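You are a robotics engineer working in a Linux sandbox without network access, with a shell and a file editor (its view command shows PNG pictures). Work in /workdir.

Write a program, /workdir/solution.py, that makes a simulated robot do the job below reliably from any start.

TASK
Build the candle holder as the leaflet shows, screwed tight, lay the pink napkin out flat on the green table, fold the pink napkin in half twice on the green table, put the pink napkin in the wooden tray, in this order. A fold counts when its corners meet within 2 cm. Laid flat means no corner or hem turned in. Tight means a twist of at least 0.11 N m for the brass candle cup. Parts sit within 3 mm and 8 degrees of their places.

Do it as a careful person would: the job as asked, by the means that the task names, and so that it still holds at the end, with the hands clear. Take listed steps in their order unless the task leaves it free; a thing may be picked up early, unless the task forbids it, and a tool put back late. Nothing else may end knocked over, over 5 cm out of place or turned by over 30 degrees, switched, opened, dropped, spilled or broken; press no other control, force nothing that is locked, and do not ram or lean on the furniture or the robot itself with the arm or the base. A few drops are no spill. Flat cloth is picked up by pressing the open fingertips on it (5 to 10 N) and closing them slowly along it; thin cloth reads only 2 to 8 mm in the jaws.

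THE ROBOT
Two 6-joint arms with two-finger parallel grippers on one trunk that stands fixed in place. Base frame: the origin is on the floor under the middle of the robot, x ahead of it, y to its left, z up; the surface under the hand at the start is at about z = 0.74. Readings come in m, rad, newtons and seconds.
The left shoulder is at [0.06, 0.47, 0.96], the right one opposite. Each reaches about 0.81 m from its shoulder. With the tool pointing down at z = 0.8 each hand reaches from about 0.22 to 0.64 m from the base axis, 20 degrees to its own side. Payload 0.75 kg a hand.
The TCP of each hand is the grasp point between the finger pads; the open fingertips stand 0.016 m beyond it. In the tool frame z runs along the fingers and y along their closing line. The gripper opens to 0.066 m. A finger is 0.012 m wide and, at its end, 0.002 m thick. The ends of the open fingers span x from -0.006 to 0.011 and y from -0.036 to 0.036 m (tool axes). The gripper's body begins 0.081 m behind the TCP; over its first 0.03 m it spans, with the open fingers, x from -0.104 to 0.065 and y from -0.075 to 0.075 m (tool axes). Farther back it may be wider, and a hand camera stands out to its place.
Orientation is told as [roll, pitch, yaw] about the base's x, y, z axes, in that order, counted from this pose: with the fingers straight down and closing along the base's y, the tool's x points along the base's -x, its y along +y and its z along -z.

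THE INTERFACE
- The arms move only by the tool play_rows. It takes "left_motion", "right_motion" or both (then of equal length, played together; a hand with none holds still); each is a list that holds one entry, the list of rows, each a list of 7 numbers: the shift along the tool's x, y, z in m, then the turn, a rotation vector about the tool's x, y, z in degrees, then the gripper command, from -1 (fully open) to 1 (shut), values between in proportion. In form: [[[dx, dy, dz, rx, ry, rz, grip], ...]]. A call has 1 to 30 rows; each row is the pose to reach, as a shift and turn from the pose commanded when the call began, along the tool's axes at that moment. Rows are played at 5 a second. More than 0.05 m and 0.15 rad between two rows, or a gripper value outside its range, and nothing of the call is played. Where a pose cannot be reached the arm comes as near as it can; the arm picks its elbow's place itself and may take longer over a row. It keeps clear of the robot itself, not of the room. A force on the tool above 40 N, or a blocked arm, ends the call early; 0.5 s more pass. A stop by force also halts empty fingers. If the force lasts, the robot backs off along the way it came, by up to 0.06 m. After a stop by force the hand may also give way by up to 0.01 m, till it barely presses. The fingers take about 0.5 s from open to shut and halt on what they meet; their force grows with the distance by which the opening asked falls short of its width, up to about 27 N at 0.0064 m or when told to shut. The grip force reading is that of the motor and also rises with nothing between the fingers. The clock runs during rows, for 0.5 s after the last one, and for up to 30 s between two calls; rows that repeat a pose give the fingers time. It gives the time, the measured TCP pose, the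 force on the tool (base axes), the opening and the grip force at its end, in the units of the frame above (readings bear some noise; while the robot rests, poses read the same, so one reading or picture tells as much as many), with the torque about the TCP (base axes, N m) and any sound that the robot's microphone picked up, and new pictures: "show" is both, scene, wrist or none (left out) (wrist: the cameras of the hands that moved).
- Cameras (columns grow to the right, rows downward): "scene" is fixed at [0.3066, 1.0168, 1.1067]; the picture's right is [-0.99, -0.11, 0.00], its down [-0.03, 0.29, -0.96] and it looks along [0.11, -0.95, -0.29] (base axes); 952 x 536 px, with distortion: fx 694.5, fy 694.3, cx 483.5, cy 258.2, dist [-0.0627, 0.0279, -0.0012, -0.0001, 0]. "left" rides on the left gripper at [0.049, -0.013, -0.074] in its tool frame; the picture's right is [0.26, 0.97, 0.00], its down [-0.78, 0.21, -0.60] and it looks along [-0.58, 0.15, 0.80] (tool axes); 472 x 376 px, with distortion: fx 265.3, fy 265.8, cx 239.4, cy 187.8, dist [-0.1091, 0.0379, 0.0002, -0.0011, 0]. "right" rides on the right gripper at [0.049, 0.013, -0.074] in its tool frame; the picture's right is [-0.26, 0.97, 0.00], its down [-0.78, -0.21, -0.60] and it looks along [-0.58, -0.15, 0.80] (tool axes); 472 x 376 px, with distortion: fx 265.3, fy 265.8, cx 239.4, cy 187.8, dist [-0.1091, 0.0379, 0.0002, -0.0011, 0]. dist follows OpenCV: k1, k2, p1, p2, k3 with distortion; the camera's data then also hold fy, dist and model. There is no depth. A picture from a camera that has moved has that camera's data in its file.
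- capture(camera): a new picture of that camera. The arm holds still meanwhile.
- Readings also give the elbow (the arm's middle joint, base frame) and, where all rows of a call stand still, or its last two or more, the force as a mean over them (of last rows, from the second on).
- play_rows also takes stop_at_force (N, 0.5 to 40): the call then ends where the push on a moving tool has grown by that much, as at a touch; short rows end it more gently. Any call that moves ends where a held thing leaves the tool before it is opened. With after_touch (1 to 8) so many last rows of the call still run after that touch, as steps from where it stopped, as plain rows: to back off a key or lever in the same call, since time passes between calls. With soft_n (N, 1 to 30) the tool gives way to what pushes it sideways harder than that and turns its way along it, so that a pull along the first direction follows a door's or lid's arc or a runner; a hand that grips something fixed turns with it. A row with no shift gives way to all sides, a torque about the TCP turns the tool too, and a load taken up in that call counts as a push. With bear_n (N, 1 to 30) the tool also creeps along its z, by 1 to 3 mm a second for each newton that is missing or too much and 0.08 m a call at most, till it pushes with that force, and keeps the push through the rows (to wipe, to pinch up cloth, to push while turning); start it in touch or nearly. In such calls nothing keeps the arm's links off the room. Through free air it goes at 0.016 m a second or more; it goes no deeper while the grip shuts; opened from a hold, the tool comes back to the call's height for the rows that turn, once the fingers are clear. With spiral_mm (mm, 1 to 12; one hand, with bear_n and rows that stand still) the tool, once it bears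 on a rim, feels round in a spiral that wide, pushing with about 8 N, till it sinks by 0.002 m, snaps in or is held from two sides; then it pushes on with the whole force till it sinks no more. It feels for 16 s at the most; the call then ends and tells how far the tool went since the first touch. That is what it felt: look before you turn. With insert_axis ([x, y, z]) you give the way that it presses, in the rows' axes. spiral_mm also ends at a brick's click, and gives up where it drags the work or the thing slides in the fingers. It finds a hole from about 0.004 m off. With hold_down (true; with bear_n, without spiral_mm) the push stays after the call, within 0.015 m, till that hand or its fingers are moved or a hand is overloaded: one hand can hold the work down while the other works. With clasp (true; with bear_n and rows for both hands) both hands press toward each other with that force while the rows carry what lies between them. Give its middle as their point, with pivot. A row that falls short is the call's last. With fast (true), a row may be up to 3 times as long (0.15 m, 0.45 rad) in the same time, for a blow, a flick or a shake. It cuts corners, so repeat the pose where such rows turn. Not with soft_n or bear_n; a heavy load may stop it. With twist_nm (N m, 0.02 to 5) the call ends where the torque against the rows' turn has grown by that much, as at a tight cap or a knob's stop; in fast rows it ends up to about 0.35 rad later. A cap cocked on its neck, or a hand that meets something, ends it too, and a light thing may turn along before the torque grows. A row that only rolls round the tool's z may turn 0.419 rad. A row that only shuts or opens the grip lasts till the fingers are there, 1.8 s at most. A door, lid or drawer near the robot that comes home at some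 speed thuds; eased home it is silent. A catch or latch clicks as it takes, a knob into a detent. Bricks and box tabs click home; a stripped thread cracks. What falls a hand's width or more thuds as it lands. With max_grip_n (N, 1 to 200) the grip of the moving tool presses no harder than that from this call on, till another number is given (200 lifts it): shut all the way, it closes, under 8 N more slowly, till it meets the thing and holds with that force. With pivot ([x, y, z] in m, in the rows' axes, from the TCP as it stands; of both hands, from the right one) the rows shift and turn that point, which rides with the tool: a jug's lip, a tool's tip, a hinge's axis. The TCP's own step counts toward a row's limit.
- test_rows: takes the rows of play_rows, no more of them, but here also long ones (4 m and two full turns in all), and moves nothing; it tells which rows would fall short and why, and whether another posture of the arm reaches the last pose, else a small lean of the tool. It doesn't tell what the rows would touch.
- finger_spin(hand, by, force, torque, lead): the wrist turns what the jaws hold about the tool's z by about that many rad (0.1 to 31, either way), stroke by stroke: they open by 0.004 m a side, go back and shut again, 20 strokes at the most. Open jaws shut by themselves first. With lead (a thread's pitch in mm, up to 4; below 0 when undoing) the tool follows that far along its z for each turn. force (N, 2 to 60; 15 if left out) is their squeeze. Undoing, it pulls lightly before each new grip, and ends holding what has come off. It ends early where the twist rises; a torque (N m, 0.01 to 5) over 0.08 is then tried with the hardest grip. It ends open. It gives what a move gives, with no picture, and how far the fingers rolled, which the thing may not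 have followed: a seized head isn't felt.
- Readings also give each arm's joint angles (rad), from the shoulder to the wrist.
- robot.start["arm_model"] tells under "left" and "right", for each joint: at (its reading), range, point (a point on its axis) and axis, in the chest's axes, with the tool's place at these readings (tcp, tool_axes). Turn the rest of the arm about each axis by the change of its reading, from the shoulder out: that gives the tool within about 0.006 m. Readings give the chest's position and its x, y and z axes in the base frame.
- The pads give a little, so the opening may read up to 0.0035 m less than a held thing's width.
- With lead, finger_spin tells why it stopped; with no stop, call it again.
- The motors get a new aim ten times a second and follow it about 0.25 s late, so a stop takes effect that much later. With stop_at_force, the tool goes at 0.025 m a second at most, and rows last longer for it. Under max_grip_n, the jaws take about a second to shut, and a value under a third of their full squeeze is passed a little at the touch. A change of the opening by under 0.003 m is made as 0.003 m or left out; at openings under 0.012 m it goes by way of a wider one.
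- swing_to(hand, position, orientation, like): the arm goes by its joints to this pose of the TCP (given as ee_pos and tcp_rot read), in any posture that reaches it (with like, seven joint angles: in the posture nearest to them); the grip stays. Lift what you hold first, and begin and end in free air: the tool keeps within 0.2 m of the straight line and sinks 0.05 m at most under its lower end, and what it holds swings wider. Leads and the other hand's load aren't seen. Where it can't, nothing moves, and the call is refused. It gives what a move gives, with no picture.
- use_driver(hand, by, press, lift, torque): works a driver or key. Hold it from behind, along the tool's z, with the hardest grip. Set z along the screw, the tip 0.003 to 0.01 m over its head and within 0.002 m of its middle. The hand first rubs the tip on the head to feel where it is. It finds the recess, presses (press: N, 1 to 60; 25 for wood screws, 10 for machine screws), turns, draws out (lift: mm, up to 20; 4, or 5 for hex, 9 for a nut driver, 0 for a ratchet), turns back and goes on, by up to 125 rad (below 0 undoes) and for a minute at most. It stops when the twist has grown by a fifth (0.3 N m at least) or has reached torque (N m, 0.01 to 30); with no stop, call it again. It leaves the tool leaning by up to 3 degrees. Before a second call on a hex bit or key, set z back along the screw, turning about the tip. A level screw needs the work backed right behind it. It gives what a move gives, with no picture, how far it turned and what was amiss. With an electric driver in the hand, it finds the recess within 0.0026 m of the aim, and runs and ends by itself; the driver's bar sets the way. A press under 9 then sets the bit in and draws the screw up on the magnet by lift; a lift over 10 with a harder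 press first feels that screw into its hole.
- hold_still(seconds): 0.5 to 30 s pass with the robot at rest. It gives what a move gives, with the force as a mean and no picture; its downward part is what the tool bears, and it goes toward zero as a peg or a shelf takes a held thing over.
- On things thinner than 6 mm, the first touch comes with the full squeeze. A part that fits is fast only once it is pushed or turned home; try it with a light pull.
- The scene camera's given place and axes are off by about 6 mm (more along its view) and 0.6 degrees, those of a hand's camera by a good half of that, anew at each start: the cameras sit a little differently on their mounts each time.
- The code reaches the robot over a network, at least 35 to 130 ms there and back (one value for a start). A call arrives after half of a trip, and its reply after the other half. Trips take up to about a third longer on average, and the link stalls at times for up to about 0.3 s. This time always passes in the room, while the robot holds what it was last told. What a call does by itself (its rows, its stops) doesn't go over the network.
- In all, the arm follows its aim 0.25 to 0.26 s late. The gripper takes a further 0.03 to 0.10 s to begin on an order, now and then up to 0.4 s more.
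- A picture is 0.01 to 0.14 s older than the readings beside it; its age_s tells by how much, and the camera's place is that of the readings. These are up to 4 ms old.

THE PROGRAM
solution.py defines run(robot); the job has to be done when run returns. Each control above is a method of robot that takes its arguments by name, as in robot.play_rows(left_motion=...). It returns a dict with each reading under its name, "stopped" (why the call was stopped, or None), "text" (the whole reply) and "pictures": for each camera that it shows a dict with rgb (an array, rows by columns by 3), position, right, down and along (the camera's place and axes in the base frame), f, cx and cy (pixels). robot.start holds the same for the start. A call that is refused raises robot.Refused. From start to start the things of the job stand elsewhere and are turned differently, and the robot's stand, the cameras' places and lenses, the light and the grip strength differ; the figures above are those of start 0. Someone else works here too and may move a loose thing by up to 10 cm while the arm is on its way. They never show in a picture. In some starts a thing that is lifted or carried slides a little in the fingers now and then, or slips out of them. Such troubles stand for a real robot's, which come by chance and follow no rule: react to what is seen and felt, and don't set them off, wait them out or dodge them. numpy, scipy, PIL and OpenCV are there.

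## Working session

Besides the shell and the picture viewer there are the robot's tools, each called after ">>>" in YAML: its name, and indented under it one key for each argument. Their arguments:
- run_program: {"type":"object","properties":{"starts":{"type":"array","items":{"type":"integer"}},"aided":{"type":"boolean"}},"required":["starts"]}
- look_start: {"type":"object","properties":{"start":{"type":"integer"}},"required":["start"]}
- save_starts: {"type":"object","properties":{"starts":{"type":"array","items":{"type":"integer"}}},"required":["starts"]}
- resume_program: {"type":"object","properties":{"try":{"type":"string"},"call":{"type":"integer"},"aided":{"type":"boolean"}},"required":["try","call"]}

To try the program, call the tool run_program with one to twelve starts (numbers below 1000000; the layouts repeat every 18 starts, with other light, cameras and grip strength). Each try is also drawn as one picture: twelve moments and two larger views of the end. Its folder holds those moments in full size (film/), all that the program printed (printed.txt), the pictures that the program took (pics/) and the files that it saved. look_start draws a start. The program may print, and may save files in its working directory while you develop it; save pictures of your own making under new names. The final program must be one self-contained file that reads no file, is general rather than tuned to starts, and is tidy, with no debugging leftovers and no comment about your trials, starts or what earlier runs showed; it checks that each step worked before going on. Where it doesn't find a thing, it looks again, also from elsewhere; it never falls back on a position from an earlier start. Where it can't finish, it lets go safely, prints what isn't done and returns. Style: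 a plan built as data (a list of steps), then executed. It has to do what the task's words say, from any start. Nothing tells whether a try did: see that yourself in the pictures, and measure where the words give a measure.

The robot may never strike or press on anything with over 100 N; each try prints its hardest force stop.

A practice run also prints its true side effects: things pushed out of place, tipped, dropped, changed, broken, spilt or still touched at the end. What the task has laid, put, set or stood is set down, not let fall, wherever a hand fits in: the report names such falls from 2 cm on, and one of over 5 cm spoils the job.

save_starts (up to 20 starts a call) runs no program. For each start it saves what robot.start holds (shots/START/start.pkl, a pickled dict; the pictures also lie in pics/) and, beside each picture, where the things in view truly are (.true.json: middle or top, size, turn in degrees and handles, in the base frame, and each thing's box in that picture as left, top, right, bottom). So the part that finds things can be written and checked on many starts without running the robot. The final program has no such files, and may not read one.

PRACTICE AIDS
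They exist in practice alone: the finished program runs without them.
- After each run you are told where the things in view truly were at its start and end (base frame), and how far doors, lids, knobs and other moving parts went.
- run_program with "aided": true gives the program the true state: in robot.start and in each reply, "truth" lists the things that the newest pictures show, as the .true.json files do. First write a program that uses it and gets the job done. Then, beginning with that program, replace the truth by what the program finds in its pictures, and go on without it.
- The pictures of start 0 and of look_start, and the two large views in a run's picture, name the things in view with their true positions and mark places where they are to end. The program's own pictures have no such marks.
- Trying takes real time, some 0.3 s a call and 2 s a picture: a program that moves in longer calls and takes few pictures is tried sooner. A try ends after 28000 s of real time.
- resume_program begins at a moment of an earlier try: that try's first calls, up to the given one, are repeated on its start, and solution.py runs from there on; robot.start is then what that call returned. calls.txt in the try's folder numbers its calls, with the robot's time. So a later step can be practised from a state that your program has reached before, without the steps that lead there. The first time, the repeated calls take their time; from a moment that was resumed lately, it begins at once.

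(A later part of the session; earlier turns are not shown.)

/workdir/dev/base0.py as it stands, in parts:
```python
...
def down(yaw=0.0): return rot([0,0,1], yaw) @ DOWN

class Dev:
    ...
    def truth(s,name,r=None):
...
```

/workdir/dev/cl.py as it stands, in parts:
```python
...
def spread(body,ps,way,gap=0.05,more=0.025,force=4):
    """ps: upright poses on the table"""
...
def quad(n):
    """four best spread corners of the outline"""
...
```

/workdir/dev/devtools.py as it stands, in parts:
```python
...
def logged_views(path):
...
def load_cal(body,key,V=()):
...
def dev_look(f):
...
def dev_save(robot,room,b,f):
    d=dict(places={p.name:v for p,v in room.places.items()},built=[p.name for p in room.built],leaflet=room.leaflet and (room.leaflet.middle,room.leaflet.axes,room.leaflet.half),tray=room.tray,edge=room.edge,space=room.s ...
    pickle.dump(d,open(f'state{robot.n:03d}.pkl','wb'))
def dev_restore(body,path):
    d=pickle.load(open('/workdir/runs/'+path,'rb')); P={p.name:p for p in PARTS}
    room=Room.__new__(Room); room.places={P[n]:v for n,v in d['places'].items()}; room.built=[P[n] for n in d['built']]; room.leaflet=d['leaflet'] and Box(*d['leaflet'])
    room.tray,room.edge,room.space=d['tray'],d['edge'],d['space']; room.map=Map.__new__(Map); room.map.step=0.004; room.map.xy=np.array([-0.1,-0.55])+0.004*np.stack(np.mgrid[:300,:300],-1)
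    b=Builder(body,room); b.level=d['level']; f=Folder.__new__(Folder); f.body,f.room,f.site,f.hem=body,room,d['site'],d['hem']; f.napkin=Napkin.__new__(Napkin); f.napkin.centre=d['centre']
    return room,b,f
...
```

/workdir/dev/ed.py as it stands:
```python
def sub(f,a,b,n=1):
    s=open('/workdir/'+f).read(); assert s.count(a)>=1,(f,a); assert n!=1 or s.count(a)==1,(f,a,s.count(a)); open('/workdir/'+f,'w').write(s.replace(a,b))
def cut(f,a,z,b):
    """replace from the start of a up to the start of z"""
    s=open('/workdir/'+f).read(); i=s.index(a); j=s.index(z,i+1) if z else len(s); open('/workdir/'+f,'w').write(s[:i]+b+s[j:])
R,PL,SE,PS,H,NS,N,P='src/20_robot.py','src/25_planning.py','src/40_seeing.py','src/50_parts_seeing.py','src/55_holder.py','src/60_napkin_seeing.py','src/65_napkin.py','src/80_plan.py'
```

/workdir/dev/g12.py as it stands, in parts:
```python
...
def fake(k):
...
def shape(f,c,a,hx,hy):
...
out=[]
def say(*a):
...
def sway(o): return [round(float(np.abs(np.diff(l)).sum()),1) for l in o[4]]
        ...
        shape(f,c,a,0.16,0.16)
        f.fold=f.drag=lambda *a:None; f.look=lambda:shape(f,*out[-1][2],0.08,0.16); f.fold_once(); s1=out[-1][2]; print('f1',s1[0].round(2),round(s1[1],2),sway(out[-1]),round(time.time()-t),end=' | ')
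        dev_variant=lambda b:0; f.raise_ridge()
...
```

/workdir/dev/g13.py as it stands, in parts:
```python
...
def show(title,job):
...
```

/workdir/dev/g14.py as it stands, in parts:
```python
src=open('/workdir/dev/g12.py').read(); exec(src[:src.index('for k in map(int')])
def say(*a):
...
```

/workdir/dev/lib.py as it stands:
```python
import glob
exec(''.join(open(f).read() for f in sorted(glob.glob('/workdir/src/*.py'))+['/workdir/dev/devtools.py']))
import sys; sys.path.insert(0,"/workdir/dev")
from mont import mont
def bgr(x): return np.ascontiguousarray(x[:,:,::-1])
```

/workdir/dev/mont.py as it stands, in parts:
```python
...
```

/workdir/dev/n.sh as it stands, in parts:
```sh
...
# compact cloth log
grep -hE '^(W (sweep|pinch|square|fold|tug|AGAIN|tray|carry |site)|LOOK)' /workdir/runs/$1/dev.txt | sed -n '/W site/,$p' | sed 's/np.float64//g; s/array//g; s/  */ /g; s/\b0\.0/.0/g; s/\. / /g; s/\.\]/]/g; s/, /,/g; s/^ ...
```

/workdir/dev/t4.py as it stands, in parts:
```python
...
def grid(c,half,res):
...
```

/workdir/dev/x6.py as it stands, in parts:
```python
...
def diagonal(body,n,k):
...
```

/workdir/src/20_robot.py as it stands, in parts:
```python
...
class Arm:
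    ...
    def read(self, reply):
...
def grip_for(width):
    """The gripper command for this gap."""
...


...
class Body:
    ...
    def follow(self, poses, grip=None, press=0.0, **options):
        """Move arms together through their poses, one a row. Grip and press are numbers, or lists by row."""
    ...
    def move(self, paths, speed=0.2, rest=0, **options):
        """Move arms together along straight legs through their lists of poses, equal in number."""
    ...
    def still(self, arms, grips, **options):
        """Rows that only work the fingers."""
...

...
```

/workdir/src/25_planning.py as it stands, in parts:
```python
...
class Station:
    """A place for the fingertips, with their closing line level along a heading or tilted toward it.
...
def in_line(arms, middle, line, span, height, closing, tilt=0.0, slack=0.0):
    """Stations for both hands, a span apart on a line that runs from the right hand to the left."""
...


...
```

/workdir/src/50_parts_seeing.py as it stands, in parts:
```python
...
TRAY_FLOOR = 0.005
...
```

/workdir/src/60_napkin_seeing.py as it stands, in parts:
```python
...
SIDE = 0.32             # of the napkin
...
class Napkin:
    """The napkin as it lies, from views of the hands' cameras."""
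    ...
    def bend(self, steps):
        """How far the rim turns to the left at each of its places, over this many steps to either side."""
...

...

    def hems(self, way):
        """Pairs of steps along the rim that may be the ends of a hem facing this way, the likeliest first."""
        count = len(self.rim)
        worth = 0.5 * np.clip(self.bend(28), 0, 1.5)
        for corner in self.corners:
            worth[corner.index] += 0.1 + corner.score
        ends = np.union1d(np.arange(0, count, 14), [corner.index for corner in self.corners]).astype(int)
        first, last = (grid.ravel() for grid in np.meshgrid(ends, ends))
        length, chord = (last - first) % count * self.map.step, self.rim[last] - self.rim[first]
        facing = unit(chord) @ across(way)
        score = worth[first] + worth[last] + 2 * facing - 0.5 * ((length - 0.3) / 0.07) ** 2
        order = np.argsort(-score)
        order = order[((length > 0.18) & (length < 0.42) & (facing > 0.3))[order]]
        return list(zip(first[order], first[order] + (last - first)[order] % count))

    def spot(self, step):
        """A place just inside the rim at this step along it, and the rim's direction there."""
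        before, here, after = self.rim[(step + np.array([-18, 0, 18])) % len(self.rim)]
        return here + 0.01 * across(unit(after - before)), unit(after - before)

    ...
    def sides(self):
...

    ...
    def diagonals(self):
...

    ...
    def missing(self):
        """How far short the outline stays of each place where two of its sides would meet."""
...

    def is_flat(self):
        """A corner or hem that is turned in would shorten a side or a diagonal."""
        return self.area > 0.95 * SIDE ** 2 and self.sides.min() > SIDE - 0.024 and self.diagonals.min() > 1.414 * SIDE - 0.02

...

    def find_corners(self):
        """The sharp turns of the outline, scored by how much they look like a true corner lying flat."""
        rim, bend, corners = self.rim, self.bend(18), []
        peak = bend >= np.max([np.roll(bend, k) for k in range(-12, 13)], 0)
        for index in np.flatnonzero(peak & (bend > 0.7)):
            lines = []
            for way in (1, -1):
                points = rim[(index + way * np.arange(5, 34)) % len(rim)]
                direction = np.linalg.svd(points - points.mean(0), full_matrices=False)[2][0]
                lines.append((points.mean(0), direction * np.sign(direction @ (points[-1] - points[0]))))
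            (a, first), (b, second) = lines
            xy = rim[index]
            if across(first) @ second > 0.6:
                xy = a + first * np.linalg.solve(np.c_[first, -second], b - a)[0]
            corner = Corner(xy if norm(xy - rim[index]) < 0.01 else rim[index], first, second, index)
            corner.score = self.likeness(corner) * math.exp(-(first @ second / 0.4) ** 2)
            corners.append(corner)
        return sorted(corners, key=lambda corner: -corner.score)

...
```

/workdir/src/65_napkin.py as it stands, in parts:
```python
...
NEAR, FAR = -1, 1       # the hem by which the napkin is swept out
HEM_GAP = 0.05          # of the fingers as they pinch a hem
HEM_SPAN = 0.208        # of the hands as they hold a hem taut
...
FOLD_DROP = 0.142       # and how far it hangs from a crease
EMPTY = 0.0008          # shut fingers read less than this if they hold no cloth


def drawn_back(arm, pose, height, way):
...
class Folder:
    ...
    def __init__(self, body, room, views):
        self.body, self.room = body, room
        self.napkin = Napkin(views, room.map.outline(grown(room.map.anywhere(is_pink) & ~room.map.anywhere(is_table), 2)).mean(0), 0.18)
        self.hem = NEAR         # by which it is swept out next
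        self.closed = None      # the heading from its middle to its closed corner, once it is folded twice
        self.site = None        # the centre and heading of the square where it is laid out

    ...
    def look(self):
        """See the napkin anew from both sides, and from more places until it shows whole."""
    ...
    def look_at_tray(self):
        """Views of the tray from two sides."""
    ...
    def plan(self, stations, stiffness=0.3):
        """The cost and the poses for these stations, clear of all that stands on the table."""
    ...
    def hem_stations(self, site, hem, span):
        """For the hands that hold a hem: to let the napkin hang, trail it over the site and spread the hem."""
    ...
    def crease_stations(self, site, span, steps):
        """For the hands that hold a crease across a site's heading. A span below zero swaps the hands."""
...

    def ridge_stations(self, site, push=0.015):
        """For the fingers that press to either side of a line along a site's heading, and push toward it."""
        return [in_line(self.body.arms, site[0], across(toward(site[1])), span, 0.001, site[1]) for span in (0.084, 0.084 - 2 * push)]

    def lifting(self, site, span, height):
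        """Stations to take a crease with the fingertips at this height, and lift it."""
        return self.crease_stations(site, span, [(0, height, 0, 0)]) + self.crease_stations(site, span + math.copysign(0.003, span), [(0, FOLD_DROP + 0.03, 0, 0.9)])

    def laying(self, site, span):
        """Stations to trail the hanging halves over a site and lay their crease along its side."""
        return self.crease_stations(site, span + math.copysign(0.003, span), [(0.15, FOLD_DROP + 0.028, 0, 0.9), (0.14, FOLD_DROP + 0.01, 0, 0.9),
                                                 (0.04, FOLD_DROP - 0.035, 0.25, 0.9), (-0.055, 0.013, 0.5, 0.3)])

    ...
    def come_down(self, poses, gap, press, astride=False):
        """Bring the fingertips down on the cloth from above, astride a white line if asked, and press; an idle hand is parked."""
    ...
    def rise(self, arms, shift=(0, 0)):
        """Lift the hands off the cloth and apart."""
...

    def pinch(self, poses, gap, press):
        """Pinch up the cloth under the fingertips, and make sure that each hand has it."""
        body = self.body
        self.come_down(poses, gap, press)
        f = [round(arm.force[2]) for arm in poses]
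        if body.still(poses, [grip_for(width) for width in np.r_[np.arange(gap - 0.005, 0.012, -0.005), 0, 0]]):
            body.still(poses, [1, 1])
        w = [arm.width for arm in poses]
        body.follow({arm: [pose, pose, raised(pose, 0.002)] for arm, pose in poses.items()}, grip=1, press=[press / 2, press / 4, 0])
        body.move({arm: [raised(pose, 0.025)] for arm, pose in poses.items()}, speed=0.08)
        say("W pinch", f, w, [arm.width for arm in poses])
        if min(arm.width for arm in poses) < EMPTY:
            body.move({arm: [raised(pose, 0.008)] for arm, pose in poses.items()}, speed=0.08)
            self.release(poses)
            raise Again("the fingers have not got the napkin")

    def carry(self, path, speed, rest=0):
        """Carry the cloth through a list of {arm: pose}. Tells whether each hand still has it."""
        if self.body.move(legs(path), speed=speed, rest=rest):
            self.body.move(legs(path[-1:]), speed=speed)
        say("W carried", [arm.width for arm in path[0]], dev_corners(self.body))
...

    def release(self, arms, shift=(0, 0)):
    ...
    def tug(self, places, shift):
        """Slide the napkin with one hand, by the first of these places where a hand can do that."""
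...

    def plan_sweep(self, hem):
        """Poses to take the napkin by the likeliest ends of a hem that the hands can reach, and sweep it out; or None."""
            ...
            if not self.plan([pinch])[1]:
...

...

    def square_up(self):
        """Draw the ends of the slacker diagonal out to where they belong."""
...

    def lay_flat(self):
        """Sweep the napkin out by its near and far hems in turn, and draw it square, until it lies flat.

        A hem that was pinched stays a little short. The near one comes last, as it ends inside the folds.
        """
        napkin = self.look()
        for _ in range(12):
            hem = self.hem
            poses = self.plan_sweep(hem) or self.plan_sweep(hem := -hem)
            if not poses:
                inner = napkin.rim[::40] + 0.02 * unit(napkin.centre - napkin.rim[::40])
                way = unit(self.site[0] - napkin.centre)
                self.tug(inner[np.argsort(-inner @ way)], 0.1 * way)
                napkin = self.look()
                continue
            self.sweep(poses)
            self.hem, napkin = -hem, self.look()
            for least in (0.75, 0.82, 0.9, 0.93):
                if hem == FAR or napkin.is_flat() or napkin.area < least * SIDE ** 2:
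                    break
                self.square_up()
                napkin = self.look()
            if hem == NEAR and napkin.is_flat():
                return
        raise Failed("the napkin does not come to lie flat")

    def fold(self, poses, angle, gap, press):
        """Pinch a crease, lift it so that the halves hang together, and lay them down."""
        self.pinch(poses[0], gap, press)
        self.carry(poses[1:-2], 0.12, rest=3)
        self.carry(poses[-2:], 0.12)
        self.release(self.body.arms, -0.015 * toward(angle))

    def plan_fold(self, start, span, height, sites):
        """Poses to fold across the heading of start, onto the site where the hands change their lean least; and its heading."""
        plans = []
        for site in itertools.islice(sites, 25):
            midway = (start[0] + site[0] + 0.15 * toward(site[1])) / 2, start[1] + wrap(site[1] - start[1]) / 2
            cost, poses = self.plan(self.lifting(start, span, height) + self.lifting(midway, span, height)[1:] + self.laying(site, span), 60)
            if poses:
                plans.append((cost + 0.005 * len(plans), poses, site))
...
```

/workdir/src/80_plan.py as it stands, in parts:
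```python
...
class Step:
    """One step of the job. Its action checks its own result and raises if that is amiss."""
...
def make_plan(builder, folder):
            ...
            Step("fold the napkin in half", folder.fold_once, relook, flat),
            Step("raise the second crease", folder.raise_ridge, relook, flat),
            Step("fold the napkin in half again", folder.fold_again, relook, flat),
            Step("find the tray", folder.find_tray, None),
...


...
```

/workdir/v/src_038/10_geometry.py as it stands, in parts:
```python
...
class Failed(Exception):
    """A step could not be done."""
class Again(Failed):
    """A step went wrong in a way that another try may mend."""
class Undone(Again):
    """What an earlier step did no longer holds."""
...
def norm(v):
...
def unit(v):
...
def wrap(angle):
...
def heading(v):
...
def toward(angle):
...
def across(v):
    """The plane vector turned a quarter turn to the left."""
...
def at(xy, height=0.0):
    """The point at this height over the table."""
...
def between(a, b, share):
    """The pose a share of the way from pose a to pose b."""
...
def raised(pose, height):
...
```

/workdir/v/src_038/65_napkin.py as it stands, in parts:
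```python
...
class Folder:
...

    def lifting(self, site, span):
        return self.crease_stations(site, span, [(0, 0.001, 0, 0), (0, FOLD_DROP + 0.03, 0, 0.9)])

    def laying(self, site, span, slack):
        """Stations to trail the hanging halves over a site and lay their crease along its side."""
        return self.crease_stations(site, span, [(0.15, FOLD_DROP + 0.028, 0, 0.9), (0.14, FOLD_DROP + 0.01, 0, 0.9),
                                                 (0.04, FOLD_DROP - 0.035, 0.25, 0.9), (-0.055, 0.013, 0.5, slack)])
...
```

```bash
cd /workdir; cat > dev/q5.py <<'E'
"""corner likeness against the truth, from logged looks"""
exec(open('/workdir/dev/lib.py').read())
rows=[]
for d in sorted(glob.glob(f'runs/{sys.argv[1]}_start*')):
    looks=[l for l in open(d+'/dev.txt') if l.startswith('LOOK') and float(l.split()[5])>0.55]
    if not looks: continue
    L,b,V=logged_views(d); load_cal(b,d.split('start')[1],V)
    for l in looks:
        n=int(l.split()[1]); vs=[v for v in V if n-1<=v.n<=n and v.arm]
        t=vs[-1].truth.get('pink napkin') or vs[0].truth['pink napkin']; c=np.array(t['own_corners'])
        nap=Napkin(vs,c.mean(0)[:2])
        o=[]
        for k in nap.corners:
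            off=np.linalg.norm(c[:,:2]-k.xy,axis=1); rows.append((k.score,off.min()))
            o.append(f'{k.score:.2f}/{off.min()*1000:.0f}')
        print(d[-2:],n,round(nap.area/SIDE**2,2),*o)
    del L,V
r=np.array(rows)
for lo,hi in ((0,.2),(.2,.3),(.3,.4),(.4,.5),(.5,.6),(.6,.7),(.7,1)):
    m=(r[:,0]>=lo)&(r[:,0]<hi); print(lo,hi,m.sum(),(r[m,1]<0.0155).sum())
E
python3 dev/q5.py 040 | cut -c1-200
```

```text
11 42 0.98 0.92/4 0.90/8 0.64/9 0.51/4
11 54 1.01 0.93/3 0.93/8 0.92/3 0.35/6
15 69 0.85 0.87/8 0.42/17 0.19/21 0.08/88 0.02/55
15 91 0.84 0.64/8 0.37/2 0.26/8 0.20/38 0.00/90
15 103 0.9 0.90/8 0.76/8 0.24/1 0.21/38
15 113 0.95 0.89/6 0.75/7 0.62/4 0.05/27 0.01/31
15 125 0.95 0.89/7 0.78/8 0.50/3 0.12/26 0.01/28
15 137 0.96 0.87/7 0.79/8 0.69/4 0.07/25 0.00/30 0.00/151
15 158 0.98 0.87/7 0.73/2 0.18/26 0.05/26 0.00/31 0.00/79
15 172 0.95 0.91/2 0.77/7 0.16/28 0.11/24
15 193 0.83 0.86/11 0.24/49 0.17/18 0.08/21 0.06/4
15 205 0.82 0.84/10 0.43/43 0.41/3 0.18/25 0.06/14 0.05/32 0.01/21 0.00/82
22 42 0.98 0.89/6 0.89/10 0.87/3 0.78/3
29 56 0.8 0.89/10 0.58/6 0.49/14 0.20/25
29 68 0.76 0.94/9 0.84/6 0.58/4 0.56/9
29 89 0.9 0.85/10 0.81/12 0.76/7 0.04/141 0.03/28
29 110 0.99 0.93/3 0.87/9 0.76/12 0.42/9
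33 46 0.65 0.86/0 0.81/6 0.26/99 0.01/81 0.01/50
33 68 0.97 0.90/3 0.85/4 0.11/16
33 89 0.89 0.91/3 0.68/25 0.24/31 0.08/15
33 101 0.87 0.91/3 0.85/1 0.04/36 0.03/13
33 113 0.97 0.90/3 0.88/3 0.62/18 0.04/34
33 123 0.96 0.90/3 0.88/3 0.62/16 0.04/34
33 135 0.97 0.88/3 0.86/3 0.62/18 0.04/33
33 156 0.97 0.77/4 0.76/2 0.64/4 0.04/34
33 177 0.95 0.80/7 0.79/3 0.66/5 0.51/11
33 189 0.99 0.90/3 0.87/4 0.87/7 0.71/9
t4 42 0.92 0.90/10 0.89/1 0.72/5 0.38/5 0.03/58 0.02/60
t4 52 0.95 0.91/2 0.91/10 0.80/8 0.77/6
t4 64 0.98 0.94/1 0.93/11 0.92/4 0.83/5
40 42 0.91 0.89/8 0.87/4 0.74/3 0.14/5 0.01/83
40 54 0.99 0.93/8 0.87/3 0.86/5 0.86/3
47 42 0.96 0.92/9 0.90/10 0.51/12 0.32/8 0.00/23
47 54 0.93 0.92/9 0.87/5 0.78/7 0.48/16
47 66 0.98 0.93/8 0.92/6 0.84/7 0.55/15
47 78 0.96 0.93/8 0.92/6 0.82/7 0.38/13
47 90 0.99 0.93/8 0.85/7 0.58/4 0.46/9 0.01/17
51 46 0.63 0.81/29 0.77/4 0.19/71 0.05/76 0.01/90 0.00/67
51 70 0.78 0.71/2 0.28/83 0.22/35 0.11/14 0.02/19
51 91 0.73 0.86/2 0.46/8 0.29/33 0.09/12 0.00/87
51 112 0.83 0.85/2 0.43/18 0.41/9 0.09/6 0.00/66
51 133 0.88 0.88/7 0.77/3 0.48/27 0.06/8 0.01/34
51 145 0.84 0.89/7 0.70/2 0.46/13 0.31/23
51 157 0.82 0.78/28 0.75/2 0.64/3 0.56/16
51 178 0.87 0.87/31 0.87/4 0.86/4 0.39/16 0.03/30
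51 200 0.88 0.92/5 0.88/2 0.85/31 0.49/6
51 212 0.85 0.88/32 0.81/8 0.77/3 0.25/15 0.02/9
51 224 0.84 0.83/3 0.81/4 0.80/30 0.24/5 0.15/10
51 245 0.88 0.86/2 0.48/7 0.28/18 0.26/5 0.08/35 0.01/25
58 42 0.99 0.87/11 0.86/2 0.86/6 0.73/6
65 42 0.96 0.91/9 0.68/8 0.45/25
65 54 0.99 0.93/8 0.69/8 0.41/9 0.15/16
69 43 0.63 0.93/32 0.40/83 0.19/43 0.00/8
69 67 0.79 0.88/9 0.71/6 0.26/20 0.16/16 0.00/28 0.00/99
69 88 0.99 0.91/8 0.91/6 0.85/3 0.48/5
0 0.2 67 12
0.2 0.3 15 5
0.3 0.4 7 5
0.4 0.5 18 11
0.5 0.6 10 9
0.6 0.7 14 10
0.7 1 120 113
```

```bash
cd /workdir; grep -h LOOK runs/040*/dev.txt | awk '$6>0.972' | cut -c1-220; cat runs/043*/dev.txt | grep -v '^  \[' | cut -c1-260
```

```text
LOOK 42 rt 196 area 0.985 [312. 313. 314. 306.] [429. 451.] [324. 333.] [2. 3. 3. 9.] True 0.97 0.752 [[551, 163, 1], [576, -151, 1], [254, -185, 2], [235, 132, 1]]
LOOK 54 rt 231 area 1.011 [317. 315. 318. 313.] [441. 452.] [325. 329.] [9. 4. 0. 9.] True 0.99 0.745 [[553, 166, 1], [581, -155, 1], [256, -184, 1], [231, 139, 1]]
LOOK 158 rt 915 area 0.986 [318. 285. 315. 295.] [444. 413.] [327. 329.] [7. 6. 5. 9.] True 0.96 0.756 [[297, 176, 4], [604, 152, 0], [623, -142, 2], [331, -102, 1]]
LOOK 42 rt 196 area 0.981 [308. 316. 309. 309.] [435. 444.] [318. 329.] [2. 7. 3. 8.] True 0.96 0.75 [[563, 214, 10], [565, -100, 1], [243, -104, 2], [249, 216, 1]]
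LOOK 110 rt 629 area 0.991 [315. 317. 314. 305.] [435. 449.] [337. 321.] [3. 5. 3. 8.] True 0.99 0.748 [[580, 160, 1], [577, -152, 1], [252, -166, 1], [254, 160, 1]]
LOOK 189 rt 848 area 0.986 [313. 312. 312. 315.] [441. 444.] [321. 323.] [2. 8. 4. 4.] True 0.98 0.751 [[283, 178, 1], [607, 176, 2], [601, -147, 1], [276, -142, 1]]
LOOK 64 rt 233 area 0.984 [310. 319. 314. 312.] [440. 447.] [319. 329.] [3. 4. 1. 5.] True 0.96 0.751 [[555, 224, 11], [569, -96, 1], [242, -107, 1], [241, 216, 3]]
LOOK 54 rt 220 area 0.995 [309. 315. 314. 317.] [443. 446.] [319. 329.] [ 3.  5.  0. 13.] True 0.98 0.75 [[540, 231, 10], [566, -89, 1], [239, -107, 1], [226, 212, 1]]
LOOK 66 rt 259 area 0.981 [314. 296. 313. 316.] [439. 437.] [320. 329.] [3. 8. 0. 4.] True 0.98 0.755 [[559, 162, 1], [573, -160, 2], [257, -151, 1], [237, 142, 1]]
LOOK 90 rt 319 area 0.994 [314. 309. 314. 314.] [441. 443.] [322. 328.] [3. 8. 0. 5.] True 0.99 0.751 [[562, 161, 2], [573, -160, 2], [249, -170, 1], [240, 147, 1]]
LOOK 42 rt 217 area 0.987 [309. 319. 311. 311.] [438. 446.] [318. 330.] [ 0.  6.  2. 11.] True 0.98 0.751 [[558, 212, 11], [563, -102, 1], [238, -109, 1], [242, 213, 1]]
LOOK 54 rt 233 area 0.991 [317. 308. 309. 301.] [440. 433.] [323. 326.] [ 4. 11.  1. 16.] True 0.98 0.76 [[534, 141, 0], [585, -156, 1], [267, -189, 4], [230, 127, 5]]
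LOOK 88 rt 561 area 0.994 [306. 314. 312. 311.] [443. 436.] [321. 326.] [5. 5. 4. 6.] True 0.99 0.755 [[290, 169, 1], [609, 157, 15], [612, -155, 1], [292, -153, 11]]
W {'gap': 0.056, 'stop': 0.024, 'lay': True}
W fold (array([0.4031, 0.0613]), 1.7397852311074278) (array([0.4 , 0.03]), 3.141592653589793) -0.128 [[0.1, 0.1, 0.1, 0.1, 0.1, 0.1, 0.1], [-0.5, -0.5, -0.5, -0.5, -0.5, -0.5, -0.5]]
W line left [-0.0006  0.0035]
W line right [-0.0001  0.0005]
W off [array([-0.,  1., -3.]), array([2., 2., 0.])]
W down [[453, 233, 11], [511, -81, 3], [507, -86, 1], [455, 232, 1]] top 14 [[468, 77, -2], [345, 54, 5]] [0.0557, 0.0557] [12, 12]
W gathered [[456, 217, 10], [511, -66, 4], [507, -70, 1], [457, 216, 1]] top 18 [[468, 77, -2], [346, 53, 5]] [0.0235, 0.023] [12, 11]
W unloaded  top 19 [[468, 78, -1], [346, 53, 5]] [0.023, 0.0227] [-2, -4]
W shut [[456, 216, 11], [510, -66, 4], [508, -69, 1], [459, 216, 1]] top 21 [[470, 76, 0], [347, 55, 8]] [0.0045, 0.0017] [0, -2]
W hang [[472, 86, 26], [479, 55, 27], [477, 59, 26], [479, 77, 24]] top 189 [[470, 75, 169], [347, 53, 177]] [0.0045, 0.0017] [-5, -5]
W carried [0.0045, 0.0017] [[248, 93, 13], [276, 98, 12], [271, 96, 10], [256, 94, 7]]
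W carried [0.0045, 0.0017] [[318, 101, 12], [324, 99, 1], [318, 96, 1], [313, 103, 1]]
LOOK 30 rt 171 area 0.257 [152. 147. 148. 154.] [203. 222.] [163. 181.] [ 5. 15. 13.  3.] True 0.25 0.766 [[317, 101, 12], [325, 99, 1], [318, 96, 1], [313, 103, 1]]
```

```bash
cd /workdir; cp -r src v/src_043; cat > /tmp/e1.py <<'E'
exec(open('/workdir/dev/ed.py').read())
# seeing
cut(NS,'    def hems(self, way):','    def spot(self, step):','''    def hems(self, way):
        """The likeliest ends of a hem that faces this way, or of a sound one beside it: a score and two steps along the rim."""
        count = len(self.rim)
        worth, sound = 0.5 * np.clip(self.bend(28), 0, 1.5), np.zeros(count, bool)
        for corner in self.corners:
            worth[corner.index] += 0.1 + corner.score
            sound[corner.index] = corner.score > 0.45
        ends = np.union1d(np.arange(0, count, 14), [corner.index for corner in self.corners]).astype(int)
        first, last = (grid.ravel() for grid in np.meshgrid(ends, ends))
        steps = (last - first) % count
        length, facing = steps * self.map.step, unit(self.rim[last] - self.rim[first]) @ across(way)
        sound = sound[first] & sound[last] & (np.abs(length - SIDE + 0.005) < 0.025) & (facing > -0.25)
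        score = worth[first] + worth[last] + 2 * facing - 0.5 * ((length - 0.3) / 0.07) ** 2 + 1.8 * sound
        order = np.argsort(-score)
        order = order[(sound | ((length > 0.18) & (length < 0.42) & (facing > 0.3)))[order]][:60]
        return list(zip(score[order], first[order], first[order] + steps[order]))

''')
cut(NS,'    def is_flat(self):','    def find_corners(self):','''    def is_open(self):
        """Whether it is spread so far that all four corners show."""
        return self.area > 0.88 * SIDE ** 2 and sum(corner.score > 0.12 for corner in self.corners) >= 4

    def is_flat(self):
        """A corner or hem that is turned in would blunt the outline, or shorten a side or a diagonal."""
        return (self.is_open() and self.area > 0.95 * SIDE ** 2 and self.missing.max() < 0.0145
                and self.sides.min() > SIDE - 0.024 and self.diagonals.min() > 1.414 * SIDE - 0.02)

    def is_folded(self, *sizes):
        """Whether it fills a rectangle of about these sizes. Layers that do not meet would cover more."""
        spare = np.sort(self.sizes) - sorted(sizes)
        return -0.015 < spare.min() and spare.max() < 0.028 and abs(self.area - math.prod(sizes)) < 0.0026

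''')
# doing
sub(N,'''        self.hem = NEAR         # by which it is swept out next
''','''        self.swept = [FAR]      # the hems by which it has been swept out
''')
cut(N,'    def ridge_stations(','    def lifting(','')
cut(N,'    def lifting(','    def laying(','''    def lifting(self, site, span):
        """Stations to take a crease and lift it."""
        return (self.crease_stations(site, span, [(0, 0.001, 0, 0)])
                + self.crease_stations(site, span + math.copysign(0.003, span), [(0, FOLD_DROP + 0.03, 0, 0.9)]))

''')
cut(N,'    def pinch(','    def carry(','''    def gather(self, arms, wide, narrow):
        """Close the fingers slowly from one gap to another."""
        widths = np.arange(wide - 0.004, max(narrow - 0.001, 0.0125), -0.004)
        if narrow:
            self.body.still(arms, [grip_for(width) for width in widths])
        elif self.body.still(arms, [grip_for(width) for width in widths] + [1, 1]):
            self.body.still(arms, [1, 1])

    def pinch(self, poses, gap, press, astride=False, ease=0.0):
        """Pinch up the cloth under the fingertips, and make sure that each hand has it.

        Fingers that stop pressing at the gap ease, and only then shut, also get the layer beneath.
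        """
        body = self.body
        self.come_down(poses, gap, press, astride)
        f = [round(arm.force[2]) for arm in poses]
        self.gather(poses, gap, ease)
        body.follow({arm: [pose, pose, raised(pose, 0.002), raised(pose, 0.004)] for arm, pose in poses.items()}, press=[press / 2, press / 4, 0, 0])
        if ease:
            self.gather(poses, ease, 0)
        w = [arm.width for arm in poses]
        if ease and max(w) > WEDGED:
            self.release(poses)
            raise Again("the layers have wedged between the fingers")
        body.move({arm: [raised(pose, 0.025)] for arm, pose in poses.items()}, speed=0.08)
        say("W pinch", f, w, [arm.width for arm in poses])
        if min(arm.width for arm in poses) < EMPTY:
            body.move({arm: [raised(pose, 0.008)] for arm, pose in poses.items()}, speed=0.08)
            self.release(poses)
            raise Again("the fingers have not got the napkin")

''')
sub(N,'''EMPTY = 0.0008          # shut fingers read less than this if they hold no cloth
''','''EMPTY = 0.0008          # shut fingers read less than this if they hold no cloth
WEDGED = 0.0075         # and more than this if a crease stands crosswise between them
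''')
cut(N,'    def plan_sweep(','    def square_up(','''    def plan_sweep(self):
        """The likeliest hem whose ends the hands can reach, and the poses to take it and sweep the napkin out; or None."""
        arms, napkin, (centre, angle) = self.body.arms, self.napkin, self.site
        stale = {hem: 0.6 * (self.swept[-1] == hem) + 3 * (self.swept[-2:] == [hem] * 2) for hem in (NEAR, FAR)}
        hems = sorted((stale[hem] - score, hem, first, last) for hem in stale for score, first, last in napkin.hems(hem * toward(angle)))
        level = angle + math.pi / 2
        for (cost, hem, first, last), swing in itertools.product(hems, (0, 0.3, 0.6)):
            places, lines = np.stack([napkin.spot(first + 30), napkin.spot(last - 30)][::-hem], 1)
            middle, chord = places.mean(0), places[0] - places[1]
            turned = wrap(heading(chord) - level)
            askew = turned + np.array([wrap(heading(hem * line) - heading(chord)) for line in lines])
            askew -= np.clip(askew, -swing, swing)
            stations = [{arm: Station(at(xy, 0.001), level + own) for arm, xy, own in zip(arms, places, askew)}]
            if not self.plan(stations)[1]:
                continue
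            span = np.clip((last - first) * napkin.map.step - 0.095, 0.175, HEM_SPAN)
            start, end = middle - 0.015 * hem * toward(angle + turned), (middle + centre - 0.21 * hem * toward(angle)) / 2
            for share, slack in ((0, 0.45), (0.5, 0.6), (1, 0.6)):
                wide = span + (1 - share) * min(norm(chord) + 0.02 - span, 0)
                stations.append(in_line(arms, start + share * (end - start), toward(level + (1 - share) * turned), wide, 0.07 + 0.2 * share, 0, 0, slack))
                for arm, own in zip(arms, askew):
                    stations[-1][arm].closing = level + (1 - share) * (own + turned) / 2
            poses = self.plan(stations + self.hem_stations(self.site, hem, span))[1]
            if poses:
                say("W sweep", hem, last - first, swing, round(turned, 2), round(-cost, 2), *places)
                for arm, own in zip(arms, askew):      # a leaning hand holds the pinched ridge up or down
                    ridge = poses[0][arm][1].T @ np.r_[across(hem * toward(level + own)), 0]
                    for held in poses[-7:-4]:
                        held[arm] = raised(held[arm], -0.032 * (held[arm][1] @ ridge)[2])
                return hem, poses
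        return None

    def sweep(self, hem, poses):
        """Lift the napkin by a hem, trail it over the table, and spread that hem as the fingers open."""
        body, (down, spread) = self.body, poses[-2:]
        self.pinch(poses[0], HEM_GAP, 7)
        self.swept.append(hem)
        self.carry(poses[1:-6], 0.15, rest=3)
        self.carry(poses[-6:-2], 0.14)
        self.carry([down], 0.05)
        body.follow({arm: [pose] * 2 for arm, pose in down.items()}, press=[1, 2])
        body.follow({arm: [between(down[arm], spread[arm], k / 8) for k in range(1, 9)] for arm in body.arms},
                    grip=[grip_for(width) for width in np.minimum(0.014 + 0.0072 * np.arange(8), 0.05)], press=2)
        self.rise(body.arms)

''')
cut(N,'    def lay_flat(',None,'''    def lay_flat(self):
        """Sweep the napkin out by one hem after another, and draw it square, until it lies flat."""
        napkin = self.look()
        for _ in range(16):
            if sweep := self.plan_sweep():
                self.sweep(*sweep)
            else:
                inner = napkin.rim[::40] + 0.02 * unit(napkin.centre - napkin.rim[::40])
                way = unit(self.site[0] - napkin.centre)
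                self.tug(inner[np.argsort(-inner @ way)], 0.1 * way)
            napkin = self.look()
            for _ in range(4):
                if napkin.is_open() and not napkin.is_flat():
                    self.square_up()
                    napkin = self.look()
            if napkin.is_flat():
                return
        raise Failed("the napkin does not come to lie flat")

    def fold(self, start, span, sites, gap, ease=0.0):
        """Pinch a crease across the heading of start, lift it so that the halves hang together, and lay them down.

        They go onto that site where the hands change their lean least; its heading is returned.
        """
        plans = []
        for site in itertools.islice(sites, 25):
            midway = (start[0] + site[0] + 0.15 * toward(site[1])) / 2, start[1] + wrap(site[1] - start[1]) / 2
            cost, poses = self.plan(self.lifting(start, span) + self.lifting(midway, span)[1:] + self.laying(site, span), 60)
            if poses:
                plans.append((cost + 0.005 * len(plans), poses, site))
        if not plans:
            raise Undone("the napkin lies out of reach for folding")
        _, poses, site = min(plans, key=lambda plan: plan[0])
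        say("W fold", start, site, round(span, 3), [[round(math.asin(p[arm][1][2, 0] / math.hypot(p[arm][1][2, 0], p[arm][1][2, 2])), 1) for p in poses] for arm in self.body.arms])
        self.pinch(poses[0], gap, 7, True, ease)
        self.carry(poses[1:-2], 0.12, rest=3)
        self.carry(poses[-2:], 0.12)
        self.release(self.body.arms, -0.015 * toward(site[1]))
        return site[1]

    def fold_once(self):
        """Fold the far half onto the near one, and lay them aslant, so that both hands reach the next crease."""
        def work(site):
            return [self.lifting((site[0] + [0.005, 0], site[1] + math.pi / 2), 0.036 - SIDE / 2), self.laying(site, SIDE - 0.032)]

        if not self.napkin.is_flat():
            raise Undone("the napkin does not lie flat")
        near_left, near_right, far_right, far_left = quad = self.napkin.quad
        line = (near_left + far_left - near_right - far_right) / 2
        sites = self.sites((SIDE / 4, SIDE / 2), 0.06, [(0.395, 0.06, 0.28)], work)
        self.fold((quad.mean(0), heading(line) - math.pi / 2), norm(line) - 0.032, sites, 0.048)
        if not self.look().is_folded(SIDE / 2, SIDE):
            raise Undone("the halves of the napkin do not meet")

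    def fold_again(self):
        """Fold both layers in half, and lay them with their closed corner toward the tray."""
        napkin = self.napkin
        if not napkin.is_folded(SIDE / 2, SIDE) or napkin.sizes[0] > napkin.sizes[1]:
            raise Undone("the napkin does not lie folded in half")
        inset, ease = [(0.016, 0.024), (0.028, 0.024), (0.016, 0.02), (0.028, 0.02)][dev_variant(self.body) % 10]
        middle, span = napkin.middle + (inset - 0.016) / 2 * toward(napkin.angle), inset + 0.016 - min(napkin.sizes[0], SIDE / 2)
        sites = self.sites((SIDE / 4, SIDE / 4), 0.07, [(0.4, 0.03, math.pi)], lambda site: [self.laying(site, span)])
        self.closed = self.fold((middle, napkin.angle + math.pi / 2), span, sites, 0.056, ease) + 0.75 * math.pi
        if not self.look().is_folded(SIDE / 2, SIDE / 2):
            say("W NOT FOLDED")

    def plan_carry(self):
        """Poses to draw the folded napkin by its closed corner along a curve, over the tray's rim and into a corner of it."""
        arm, napkin, (centre, angle) = self.body.right, self.napkin, self.room.tray
        lead = self.closed + wrap(4 * (napkin.angle + math.pi / 4 - self.closed)) / 4
        start = napkin.rim[(napkin.rim @ toward(lead)).argmax()] - 0.028 * toward(lead)
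        share, plans = np.linspace(0, 1, 41), []
        for way, run_up in itertools.product(angle - math.pi * np.array([0.75, 0.25]), (0.2, 0.12)):
            end = centre + 0.085 * toward(way)
            knots = [start, start + 0.08 * toward(lead), end - run_up * toward(way), end]
            curve = sum(math.comb(3, k) * np.outer(share ** k * (1 - share) ** (3 - k), knot) for k, knot in enumerate(knots))
            headings = np.unwrap([heading(step) for step in np.gradient(curve, axis=0)])
            gone = np.r_[0, np.cumsum(np.linalg.norm(np.diff(curve, axis=0), axis=1))]
            heights = np.minimum(np.minimum(0.001 + 0.8 * gone, 0.08), 0.016 + 0.6 * (gone[-1] - gone))
            path = list(zip(curve, heights, headings))[::4] + [(end, TRAY_FLOOR + 0.002, headings[-1])]
            cost, poses = self.plan([{arm: Station(at(xy, height), turned + math.pi / 2, 0, 0.45 * (height > 0.02))} for xy, height, turned in path], 3)
            if poses:
                plans.append((cost + np.abs(np.diff(headings)).sum() - 10 * run_up, poses, way))
        if not plans:
            raise Failed("the folded napkin is out of reach")
        say("W carry kind", round(lead, 2), [(round(p[0], 2), round(p[2], 2)) for p in plans])
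        return min(plans, key=lambda plan: plan[0])[1]

    def put_in_tray(self):
        arm, poses = self.body.right, self.plan_carry()
        gap, press, ease = [(0.045, 9, 0), (0.056, 7, 0.024)][dev_variant(self.body) // 10]
        self.pinch(poses[0], gap, press, False, ease)
        self.carry(poses[1:3], 0.1)
        self.carry(poses[3:5], 0.1)
        self.carry(poses[5:-1], 0.1)
        self.body.follow({arm: [poses[-1][arm]] * 2}, press=[1, 2])
        self.body.still([arm], [grip_for(width) for width in np.linspace(0.014, 0.05, 6)])
        self.rise([arm])
        views, centre = self.look_at_tray()
        self.napkin = Napkin(views, centre)
        dev_look(self)
''')
sub(P,'''            Step("raise the second crease", folder.raise_ridge, relook, flat),
''','')
sub('dev/devtools.py',"hem=f.hem,","hem=f.swept,")
sub('dev/devtools.py',"f.body,f.room,f.site,f.hem=body,room,d['site'],d['hem']","f.body,f.room,f.site,f.swept=body,room,d['site'],d['hem'] if isinstance(d['hem'],list) else [FAR]")
cut('dev/g12.py',"        f.fold=f.drag",None,'''        f.pinch=f.carry=f.release=lambda *a,**k:None; n_=f.napkin; n_.is_flat=lambda:True
        f.look=lambda:shape(f,*out[-1][2],0.08,0.16); f.fold_once(); s1=out[-1][2]; print('f1',s1[0].round(2),round(s1[1],2),sway(out[-1]),round(time.time()-t),end=' | ')
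        for v in (0,1):
          try:
            dev_variant=lambda b:v; shape(f,*s1,0.081,0.16)
            f.look=lambda:shape(f,*out[-1][2],0.08,0.08); f.fold_again(); print('f2',out[-1][2][0].round(2),round(out[-1][2][1],2),sway(out[-1]),end=' ')
            if v==0: f.plan_carry()
          except Failed as e: print('FAILED',str(e)[4:20],end=' ')
        print(round(time.time()-t),flush=True)
    except Failed as e: print('FAILED',e,round(time.time()-t))
''')
E
python3 /tmp/e1.py; cat dev/lib.py; (python3 dev/g12.py 0 1 2 3 4 5 6 7 8 > /tmp/a.txt 2>&1 & python3 dev/g12.py 9 10 11 12 13 14 15 16 17 > /tmp/b.txt 2>&1; wait); cat /tmp/a.txt /tmp/b.txt | sed 's/np.float64//g'
```

```text
import glob
exec(''.join(open(f).read() for f in sorted(glob.glob('/workdir/src/*.py'))+['/workdir/dev/devtools.py']))
import sys; sys.path.insert(0,"/workdir/dev")
from mont import mont
def bgr(x): return np.ascontiguousarray(x[:,:,::-1])
0 site [0.41 0.  ] 0.0 | f1 [0.4  0.06] 0.18 [0.0, 0.0] 8 | f2 [0.4  0.03] 3.14 [0.0, 0.0] FAILED folded napkin is f2 [0.39 0.03] 3.14 [0.0, 0.0] 21
1 site [0.46 0.  ] 0.0 | f1 [0.4  0.04] 0.08 [0.0, 0.0] 7 | f2 [0.4  0.03] 3.14 [0.0, 0.0] FAILED folded napkin is FAILED napkin lies out  17
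2 site [0.41 0.  ] 0.0 | f1 [0.4  0.06] 0.18 [0.0, 0.0] 8 | f2 [0.4  0.03] 3.14 [0.0, 0.0] FAILED folded napkin is f2 [0.39 0.03] 3.14 [0.0, 0.0] 20
3 site [0.46 0.  ] 0.0 | f1 [0.4  0.04] 0.08 [0.0, 0.0] 8 | f2 [0.4  0.03] 3.14 [0.0, 0.0] FAILED folded napkin is FAILED napkin lies out  18
4 site [0.41 0.06] 0.0 | f1 [0.38 0.06] 0.18 [0.0, 0.0] 8 | f2 [0.4  0.03] 3.14 [0.0, 0.0] FAILED folded napkin is f2 [0.4  0.03] 3.14 [0.0, 0.0] 19
5 site [0.45 0.02] 0.0 | f1 [0.4  0.04] 0.08 [0.0, 0.0] 8 | f2 [0.4  0.03] 3.14 [0.0, 0.0] FAILED folded napkin is FAILED napkin lies out  19
6 site [ 0.4  -0.03] 0.2 | f1 [0.4  0.06] 0.18 [0.0, 0.0] 6 | f2 [0.4  0.03] 3.14 [0.0, 0.0] FAILED folded napkin is f2 [0.39 0.03] 3.14 [0.0, 0.0] 17
7 site [0.45 0.03] 0.0 | f1 [0.4  0.04] 0.08 [0.0, 0.0] 9 | f2 [0.4  0.03] 3.14 [0.0, 0.0] FAILED folded napkin is FAILED napkin lies out  20
8 site [0.41 0.  ] 0.0 | f1 [0.41 0.03] 0.18 [0.0, 0.0] 11 | FAILED napkin lies out  FAILED napkin lies out  21
9 site [0.45 0.  ] 0.0 | f1 [0.4  0.04] 0.08 [0.0, 0.0] 10 | f2 [0.4  0.03] 3.14 [0.0, 0.0] FAILED folded napkin is FAILED napkin lies out  21
10 site [0.5 0. ] 0.0 | f1 [0.43 0.04] 0.08 [0.0, 0.0] 9 | FAILED napkin lies out  FAILED napkin lies out  18
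11 site [0.41 0.  ] 0.0 | f1 [0.4  0.06] 0.18 [0.0, 0.0] 8 | f2 [0.4  0.03] 3.14 [0.0, 0.0] FAILED folded napkin is f2 [0.39 0.03] 3.14 [0.0, 0.0] 17
12 site [0.42 0.08] 0.1 | f1 [0.38 0.08] 0.18 [0.0, 0.0] 7 | f2 [0.39 0.03] 3.14 [0.0, 0.0] carry (5.5, [((-0.66), (-2.11)), ((0.11), (-2.11)), ((0.31), (-0.54)), ((0.56), (-0.54))]) f2 [0.4  0.03] 3.14 [0.0, 0.0] 16
13 site [0.41 0.1 ] 0.0 | f1 [0.37 0.11] 0.08 [0.0, 0.0] 9 | FAILED napkin lies out  f2 [0.4  0.03] 3.14 [0.0, 0.0] 17
14 site [0.46 0.05] 0.0 | f1 [0.4  0.04] 0.08 [0.0, 0.0] 8 | f2 [0.4  0.03] 3.24 [0.0, 0.0] FAILED folded napkin is FAILED napkin lies out  19
15 site [0.46 0.03] 0.0 | f1 [0.4  0.04] 0.08 [0.0, 0.0] 9 | f2 [0.4  0.03] 3.14 [0.0, 0.0] FAILED folded napkin is FAILED napkin lies out  18
16 site [0.46 0.  ] 0.0 | f1 [0.4  0.04] 0.08 [0.0, 0.0] 7 | f2 [0.4  0.03] 3.14 [0.0, 0.0] FAILED folded napkin is FAILED napkin lies out  17
17 site [0.4 0. ] 0.0 | f1 [0.4  0.06] 0.18 [0.0, 0.0] 8 | f2 [0.4  0.03] 3.14 [0.0, 0.0] FAILED folded napkin is f2 [0.39 0.03] 3.14 [0.0, 0.0] 20
```

```bash
cd /workdir; cat > dev/g13.py <<'E'
exec(open('/workdir/dev/g12.py').read().split('for k in map(int')[0])
f=fake(int(sys.argv[1]))
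for span in (-0.128,-0.116):
  for a in (0.0,0.1,0.2,0.3,0.4):
    print('span',span,'angle',a,'y:',np.arange(-0.02,0.13,0.02).round(2))
    for x in np.arange(0.37,0.48,0.015):
        o=[]
        for y in np.arange(-0.02,0.13,0.02):
            c,p=f.plan(f.lifting((np.array([x,y]),a+math.pi/2),span)[:1],60)
            c2,p2=f.plan(f.lifting((np.array([x,y]),a+math.pi/2),span),60)
            o.append(f'{c:4.1f}'+('*' if p2 else ' ') if p else '  -  ')
        print(f'  {x:.3f}',*o)
E
python3 dev/g13.py 10
```

```text
span -0.128 angle 0.0 y: [-0.02  0.    0.02  0.04  0.06  0.08  0.1   0.12]
  0.370   -     -     -    0.2*  0.2*  0.3*   -     -  
  0.385   -     -     -    0.2*  0.2*  0.3*   -     -  
  0.400   -     -     -    0.2*  0.2*  0.3*   -     -  
  0.415   -     -     -    0.2*  0.2*  0.3*   -     -  
  0.430   -     -     -    0.3*  0.2*  0.4*   -     -  
  0.445   -     -     -    0.5*  0.3*   -     -     -  
  0.460   -     -     -     -    0.6*   -     -     -  
  0.475   -     -     -     -    0.6*   -     -     -  
span -0.128 angle 0.1 y: [-0.02  0.    0.02  0.04  0.06  0.08  0.1   0.12]
  0.370   -     -     -    0.2*  0.2*  0.2*  0.2*   -  
  0.385   -     -     -    0.2*  0.2*  0.2*  0.3*   -  
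  0.400   -     -     -    0.2*  0.2*  0.2*  0.3*   -  
  0.415   -     -    0.3*  0.2*  0.2*  0.2*  0.3*   -  
  0.430   -     -     -    0.3*  0.2*  0.3*  0.4*   -  
  0.445   -     -     -     -    0.3*  0.3*   -     -  
  0.460   -     -     -     -    0.6*  0.4*   -     -  
  0.475   -     -     -     -    0.6*  0.5*   -     -  
span -0.128 angle 0.2 y: [-0.02  0.    0.02  0.04  0.06  0.08  0.1   0.12]
  0.370   -     -     -    0.2*  0.2*  0.2*  0.2*  0.3*
  0.385   -     -    0.2*  0.2*  0.2*  0.2*  0.2*  0.3*
  0.400   -     -    0.3*  0.2*  0.2*  0.2*  0.2*  0.3*
  0.415   -     -    0.3*  0.3*  0.2*  0.2*  0.3*  0.4*
  0.430   -     -     -    0.3*  0.3*  0.2*  0.3*  0.6*
  0.445   -     -     -     -    0.3*  0.2*  0.4*  0.7*
  0.460   -     -     -     -    0.4*  0.3*  0.4*   -  
  0.475   -     -     -     -    0.6*  0.4*  0.5*   -  
span -0.128 angle 0.3 y: [-0.02  0.    0.02  0.04  0.06  0.08  0.1   0.12]
  0.370   -     -     -    0.2*  0.2*  0.2*  0.2*  0.2*
  0.385   -     -     -    0.2*  0.2*  0.2*  0.2*  0.3*
  0.400   -     -    0.3*  0.2*  0.2*  0.2*  0.2*  0.3*
  0.415   -     -    0.4*  0.2*  0.2*  0.2*  0.2*  0.3*
  0.430   -     -     -    0.3*  0.2*  0.2*  0.3*  0.3*
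  0.445   -     -     -    0.4*  0.3*  0.3*  0.3*  0.3*
  0.460   -     -     -     -    0.4*  0.3*  0.3*  0.4*
  0.475   -     -     -     -    0.6*  0.4*  0.4*  0.6*
span -0.128 angle 0.4 y: [-0.02  0.    0.02  0.04  0.06  0.08  0.1   0.12]
  0.370   -     -    0.2*  0.2*  0.2*  0.2*  0.2*  0.2*
  0.385   -     -    0.2*  0.2*  0.2*  0.2*  0.2*  0.2*
  0.400   -     -    0.3*  0.2*  0.2*  0.2*  0.2*  0.2*
  0.415   -     -    0.3*  0.3*  0.2*  0.2*  0.2*  0.3*
  0.430   -     -     -    0.3*  0.2*  0.2*  0.2*  0.2*
  0.445   -     -     -    0.4*  0.3*  0.3*  0.3*  0.3*
  0.460   -     -     -     -    0.4*  0.3*  0.3*  0.3*
  0.475   -     -     -     -    0.6*  0.4*  0.4*  0.4*
span -0.116 angle 0.0 y: [-0.02  0.    0.02  0.04  0.06  0.08  0.1   0.12]
  0.370   -     -     -    0.2*  0.2*  0.2*   -     -  
  0.385   -     -     -    0.2*  0.2*  0.2*   -     -  
  0.400   -     -     -    0.3*  0.2*  0.3*   -     -  
  0.415   -     -     -    0.3*  0.2*  0.4*   -     -  
  0.430   -     -     -     -    0.3*  0.6*   -     -  
  0.445   -     -     -     -    0.5*   -     -     -  
  0.460   -     -     -     -    0.5*   -     -     -  
  0.475   -     -     -     -     -     -     -     -  
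span -0.116 angle 0.1 y: [-0.02  0.    0.02  0.04  0.06  0.08  0.1   0.12]
  0.370   -     -     -     -    0.2*  0.2*  0.3*   -  
  0.385   -     -     -    0.2*  0.2*  0.2*  0.3*   -  
  0.400   -     -     -    0.2*  0.2*  0.2*  0.4*   -  
  0.415   -     -     -    0.3*  0.2*  0.2*  0.4*   -  
  0.430   -     -     -     -    0.3*  0.3*  0.6*   -  
  0.445   -     -     -     -    0.3*  0.3*   -     -  
  0.460   -     -     -     -    0.5*  0.4*   -     -  
  0.475   -     -     -     -     -    0.5*   -     -  
span -0.116 angle 0.2 y: [-0.02  0.    0.02  0.04  0.06  0.08  0.1   0.12]
  0.370   -     -     -    0.2*  0.2*  0.2*  0.3*   -  
  0.385   -     -     -    0.2*  0.2*  0.2*  0.3*  0.4*
  0.400   -     -     -    0.2*  0.2*  0.2*  0.2*  0.4*
  0.415   -     -     -    0.3*  0.2*  0.2*  0.3*  0.4*
  0.430   -     -     -    0.3*  0.2*  0.2*  0.3*  0.6*
  0.445   -     -     -    0.5*  0.3*  0.3*  0.4*   -  
  0.460   -     -     -     -    0.5*  0.3*  0.5*   -  
  0.475   -     -     -     -     -    0.5*  0.7*   -  
span -0.116 angle 0.3 y: [-0.02  0.    0.02  0.04  0.06  0.08  0.1   0.12]
  0.370   -     -    0.2*  0.2*  0.2*  0.2*  0.3*  0.3*
  0.385   -     -    0.2*  0.2*  0.2*  0.2*  0.2*  0.3*
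  0.400   -     -    0.3*  0.2*  0.2*  0.2*  0.3*  0.3*
  0.415   -     -     -    0.3*  0.2*  0.2*  0.3*  0.4*
  0.430   -     -     -    0.3*  0.3*  0.2*  0.3*  0.3*
  0.445   -     -     -    0.5*  0.3*  0.3*  0.3*  0.4*
  0.460   -     -     -     -    0.5*  0.3*  0.4*  0.5*
  0.475   -     -     -     -     -    0.5*  0.4*  0.6*
span -0.116 angle 0.4 y: [-0.02  0.    0.02  0.04  0.06  0.08  0.1   0.12]
  0.370   -     -    0.3*  0.3*  0.3*  0.3*  0.3*  0.3*
  0.385   -     -    0.3*  0.3*  0.2*  0.2*  0.2*  0.3*
  0.400   -     -    0.3*  0.3*  0.3*  0.3*  0.2*  0.3*
  0.415   -     -    0.4*  0.3*  0.3*  0.3*  0.3*  0.3*
  0.430   -     -     -    0.4*  0.3*  0.3*  0.3*  0.3*
  0.445   -     -     -    0.5*  0.3*  0.3*  0.3*  0.3*
  0.460   -     -     -     -    0.6*  0.3*  0.4*  0.3*
  0.475   -     -     -     -     -    0.4*  0.4*  0.4*
```

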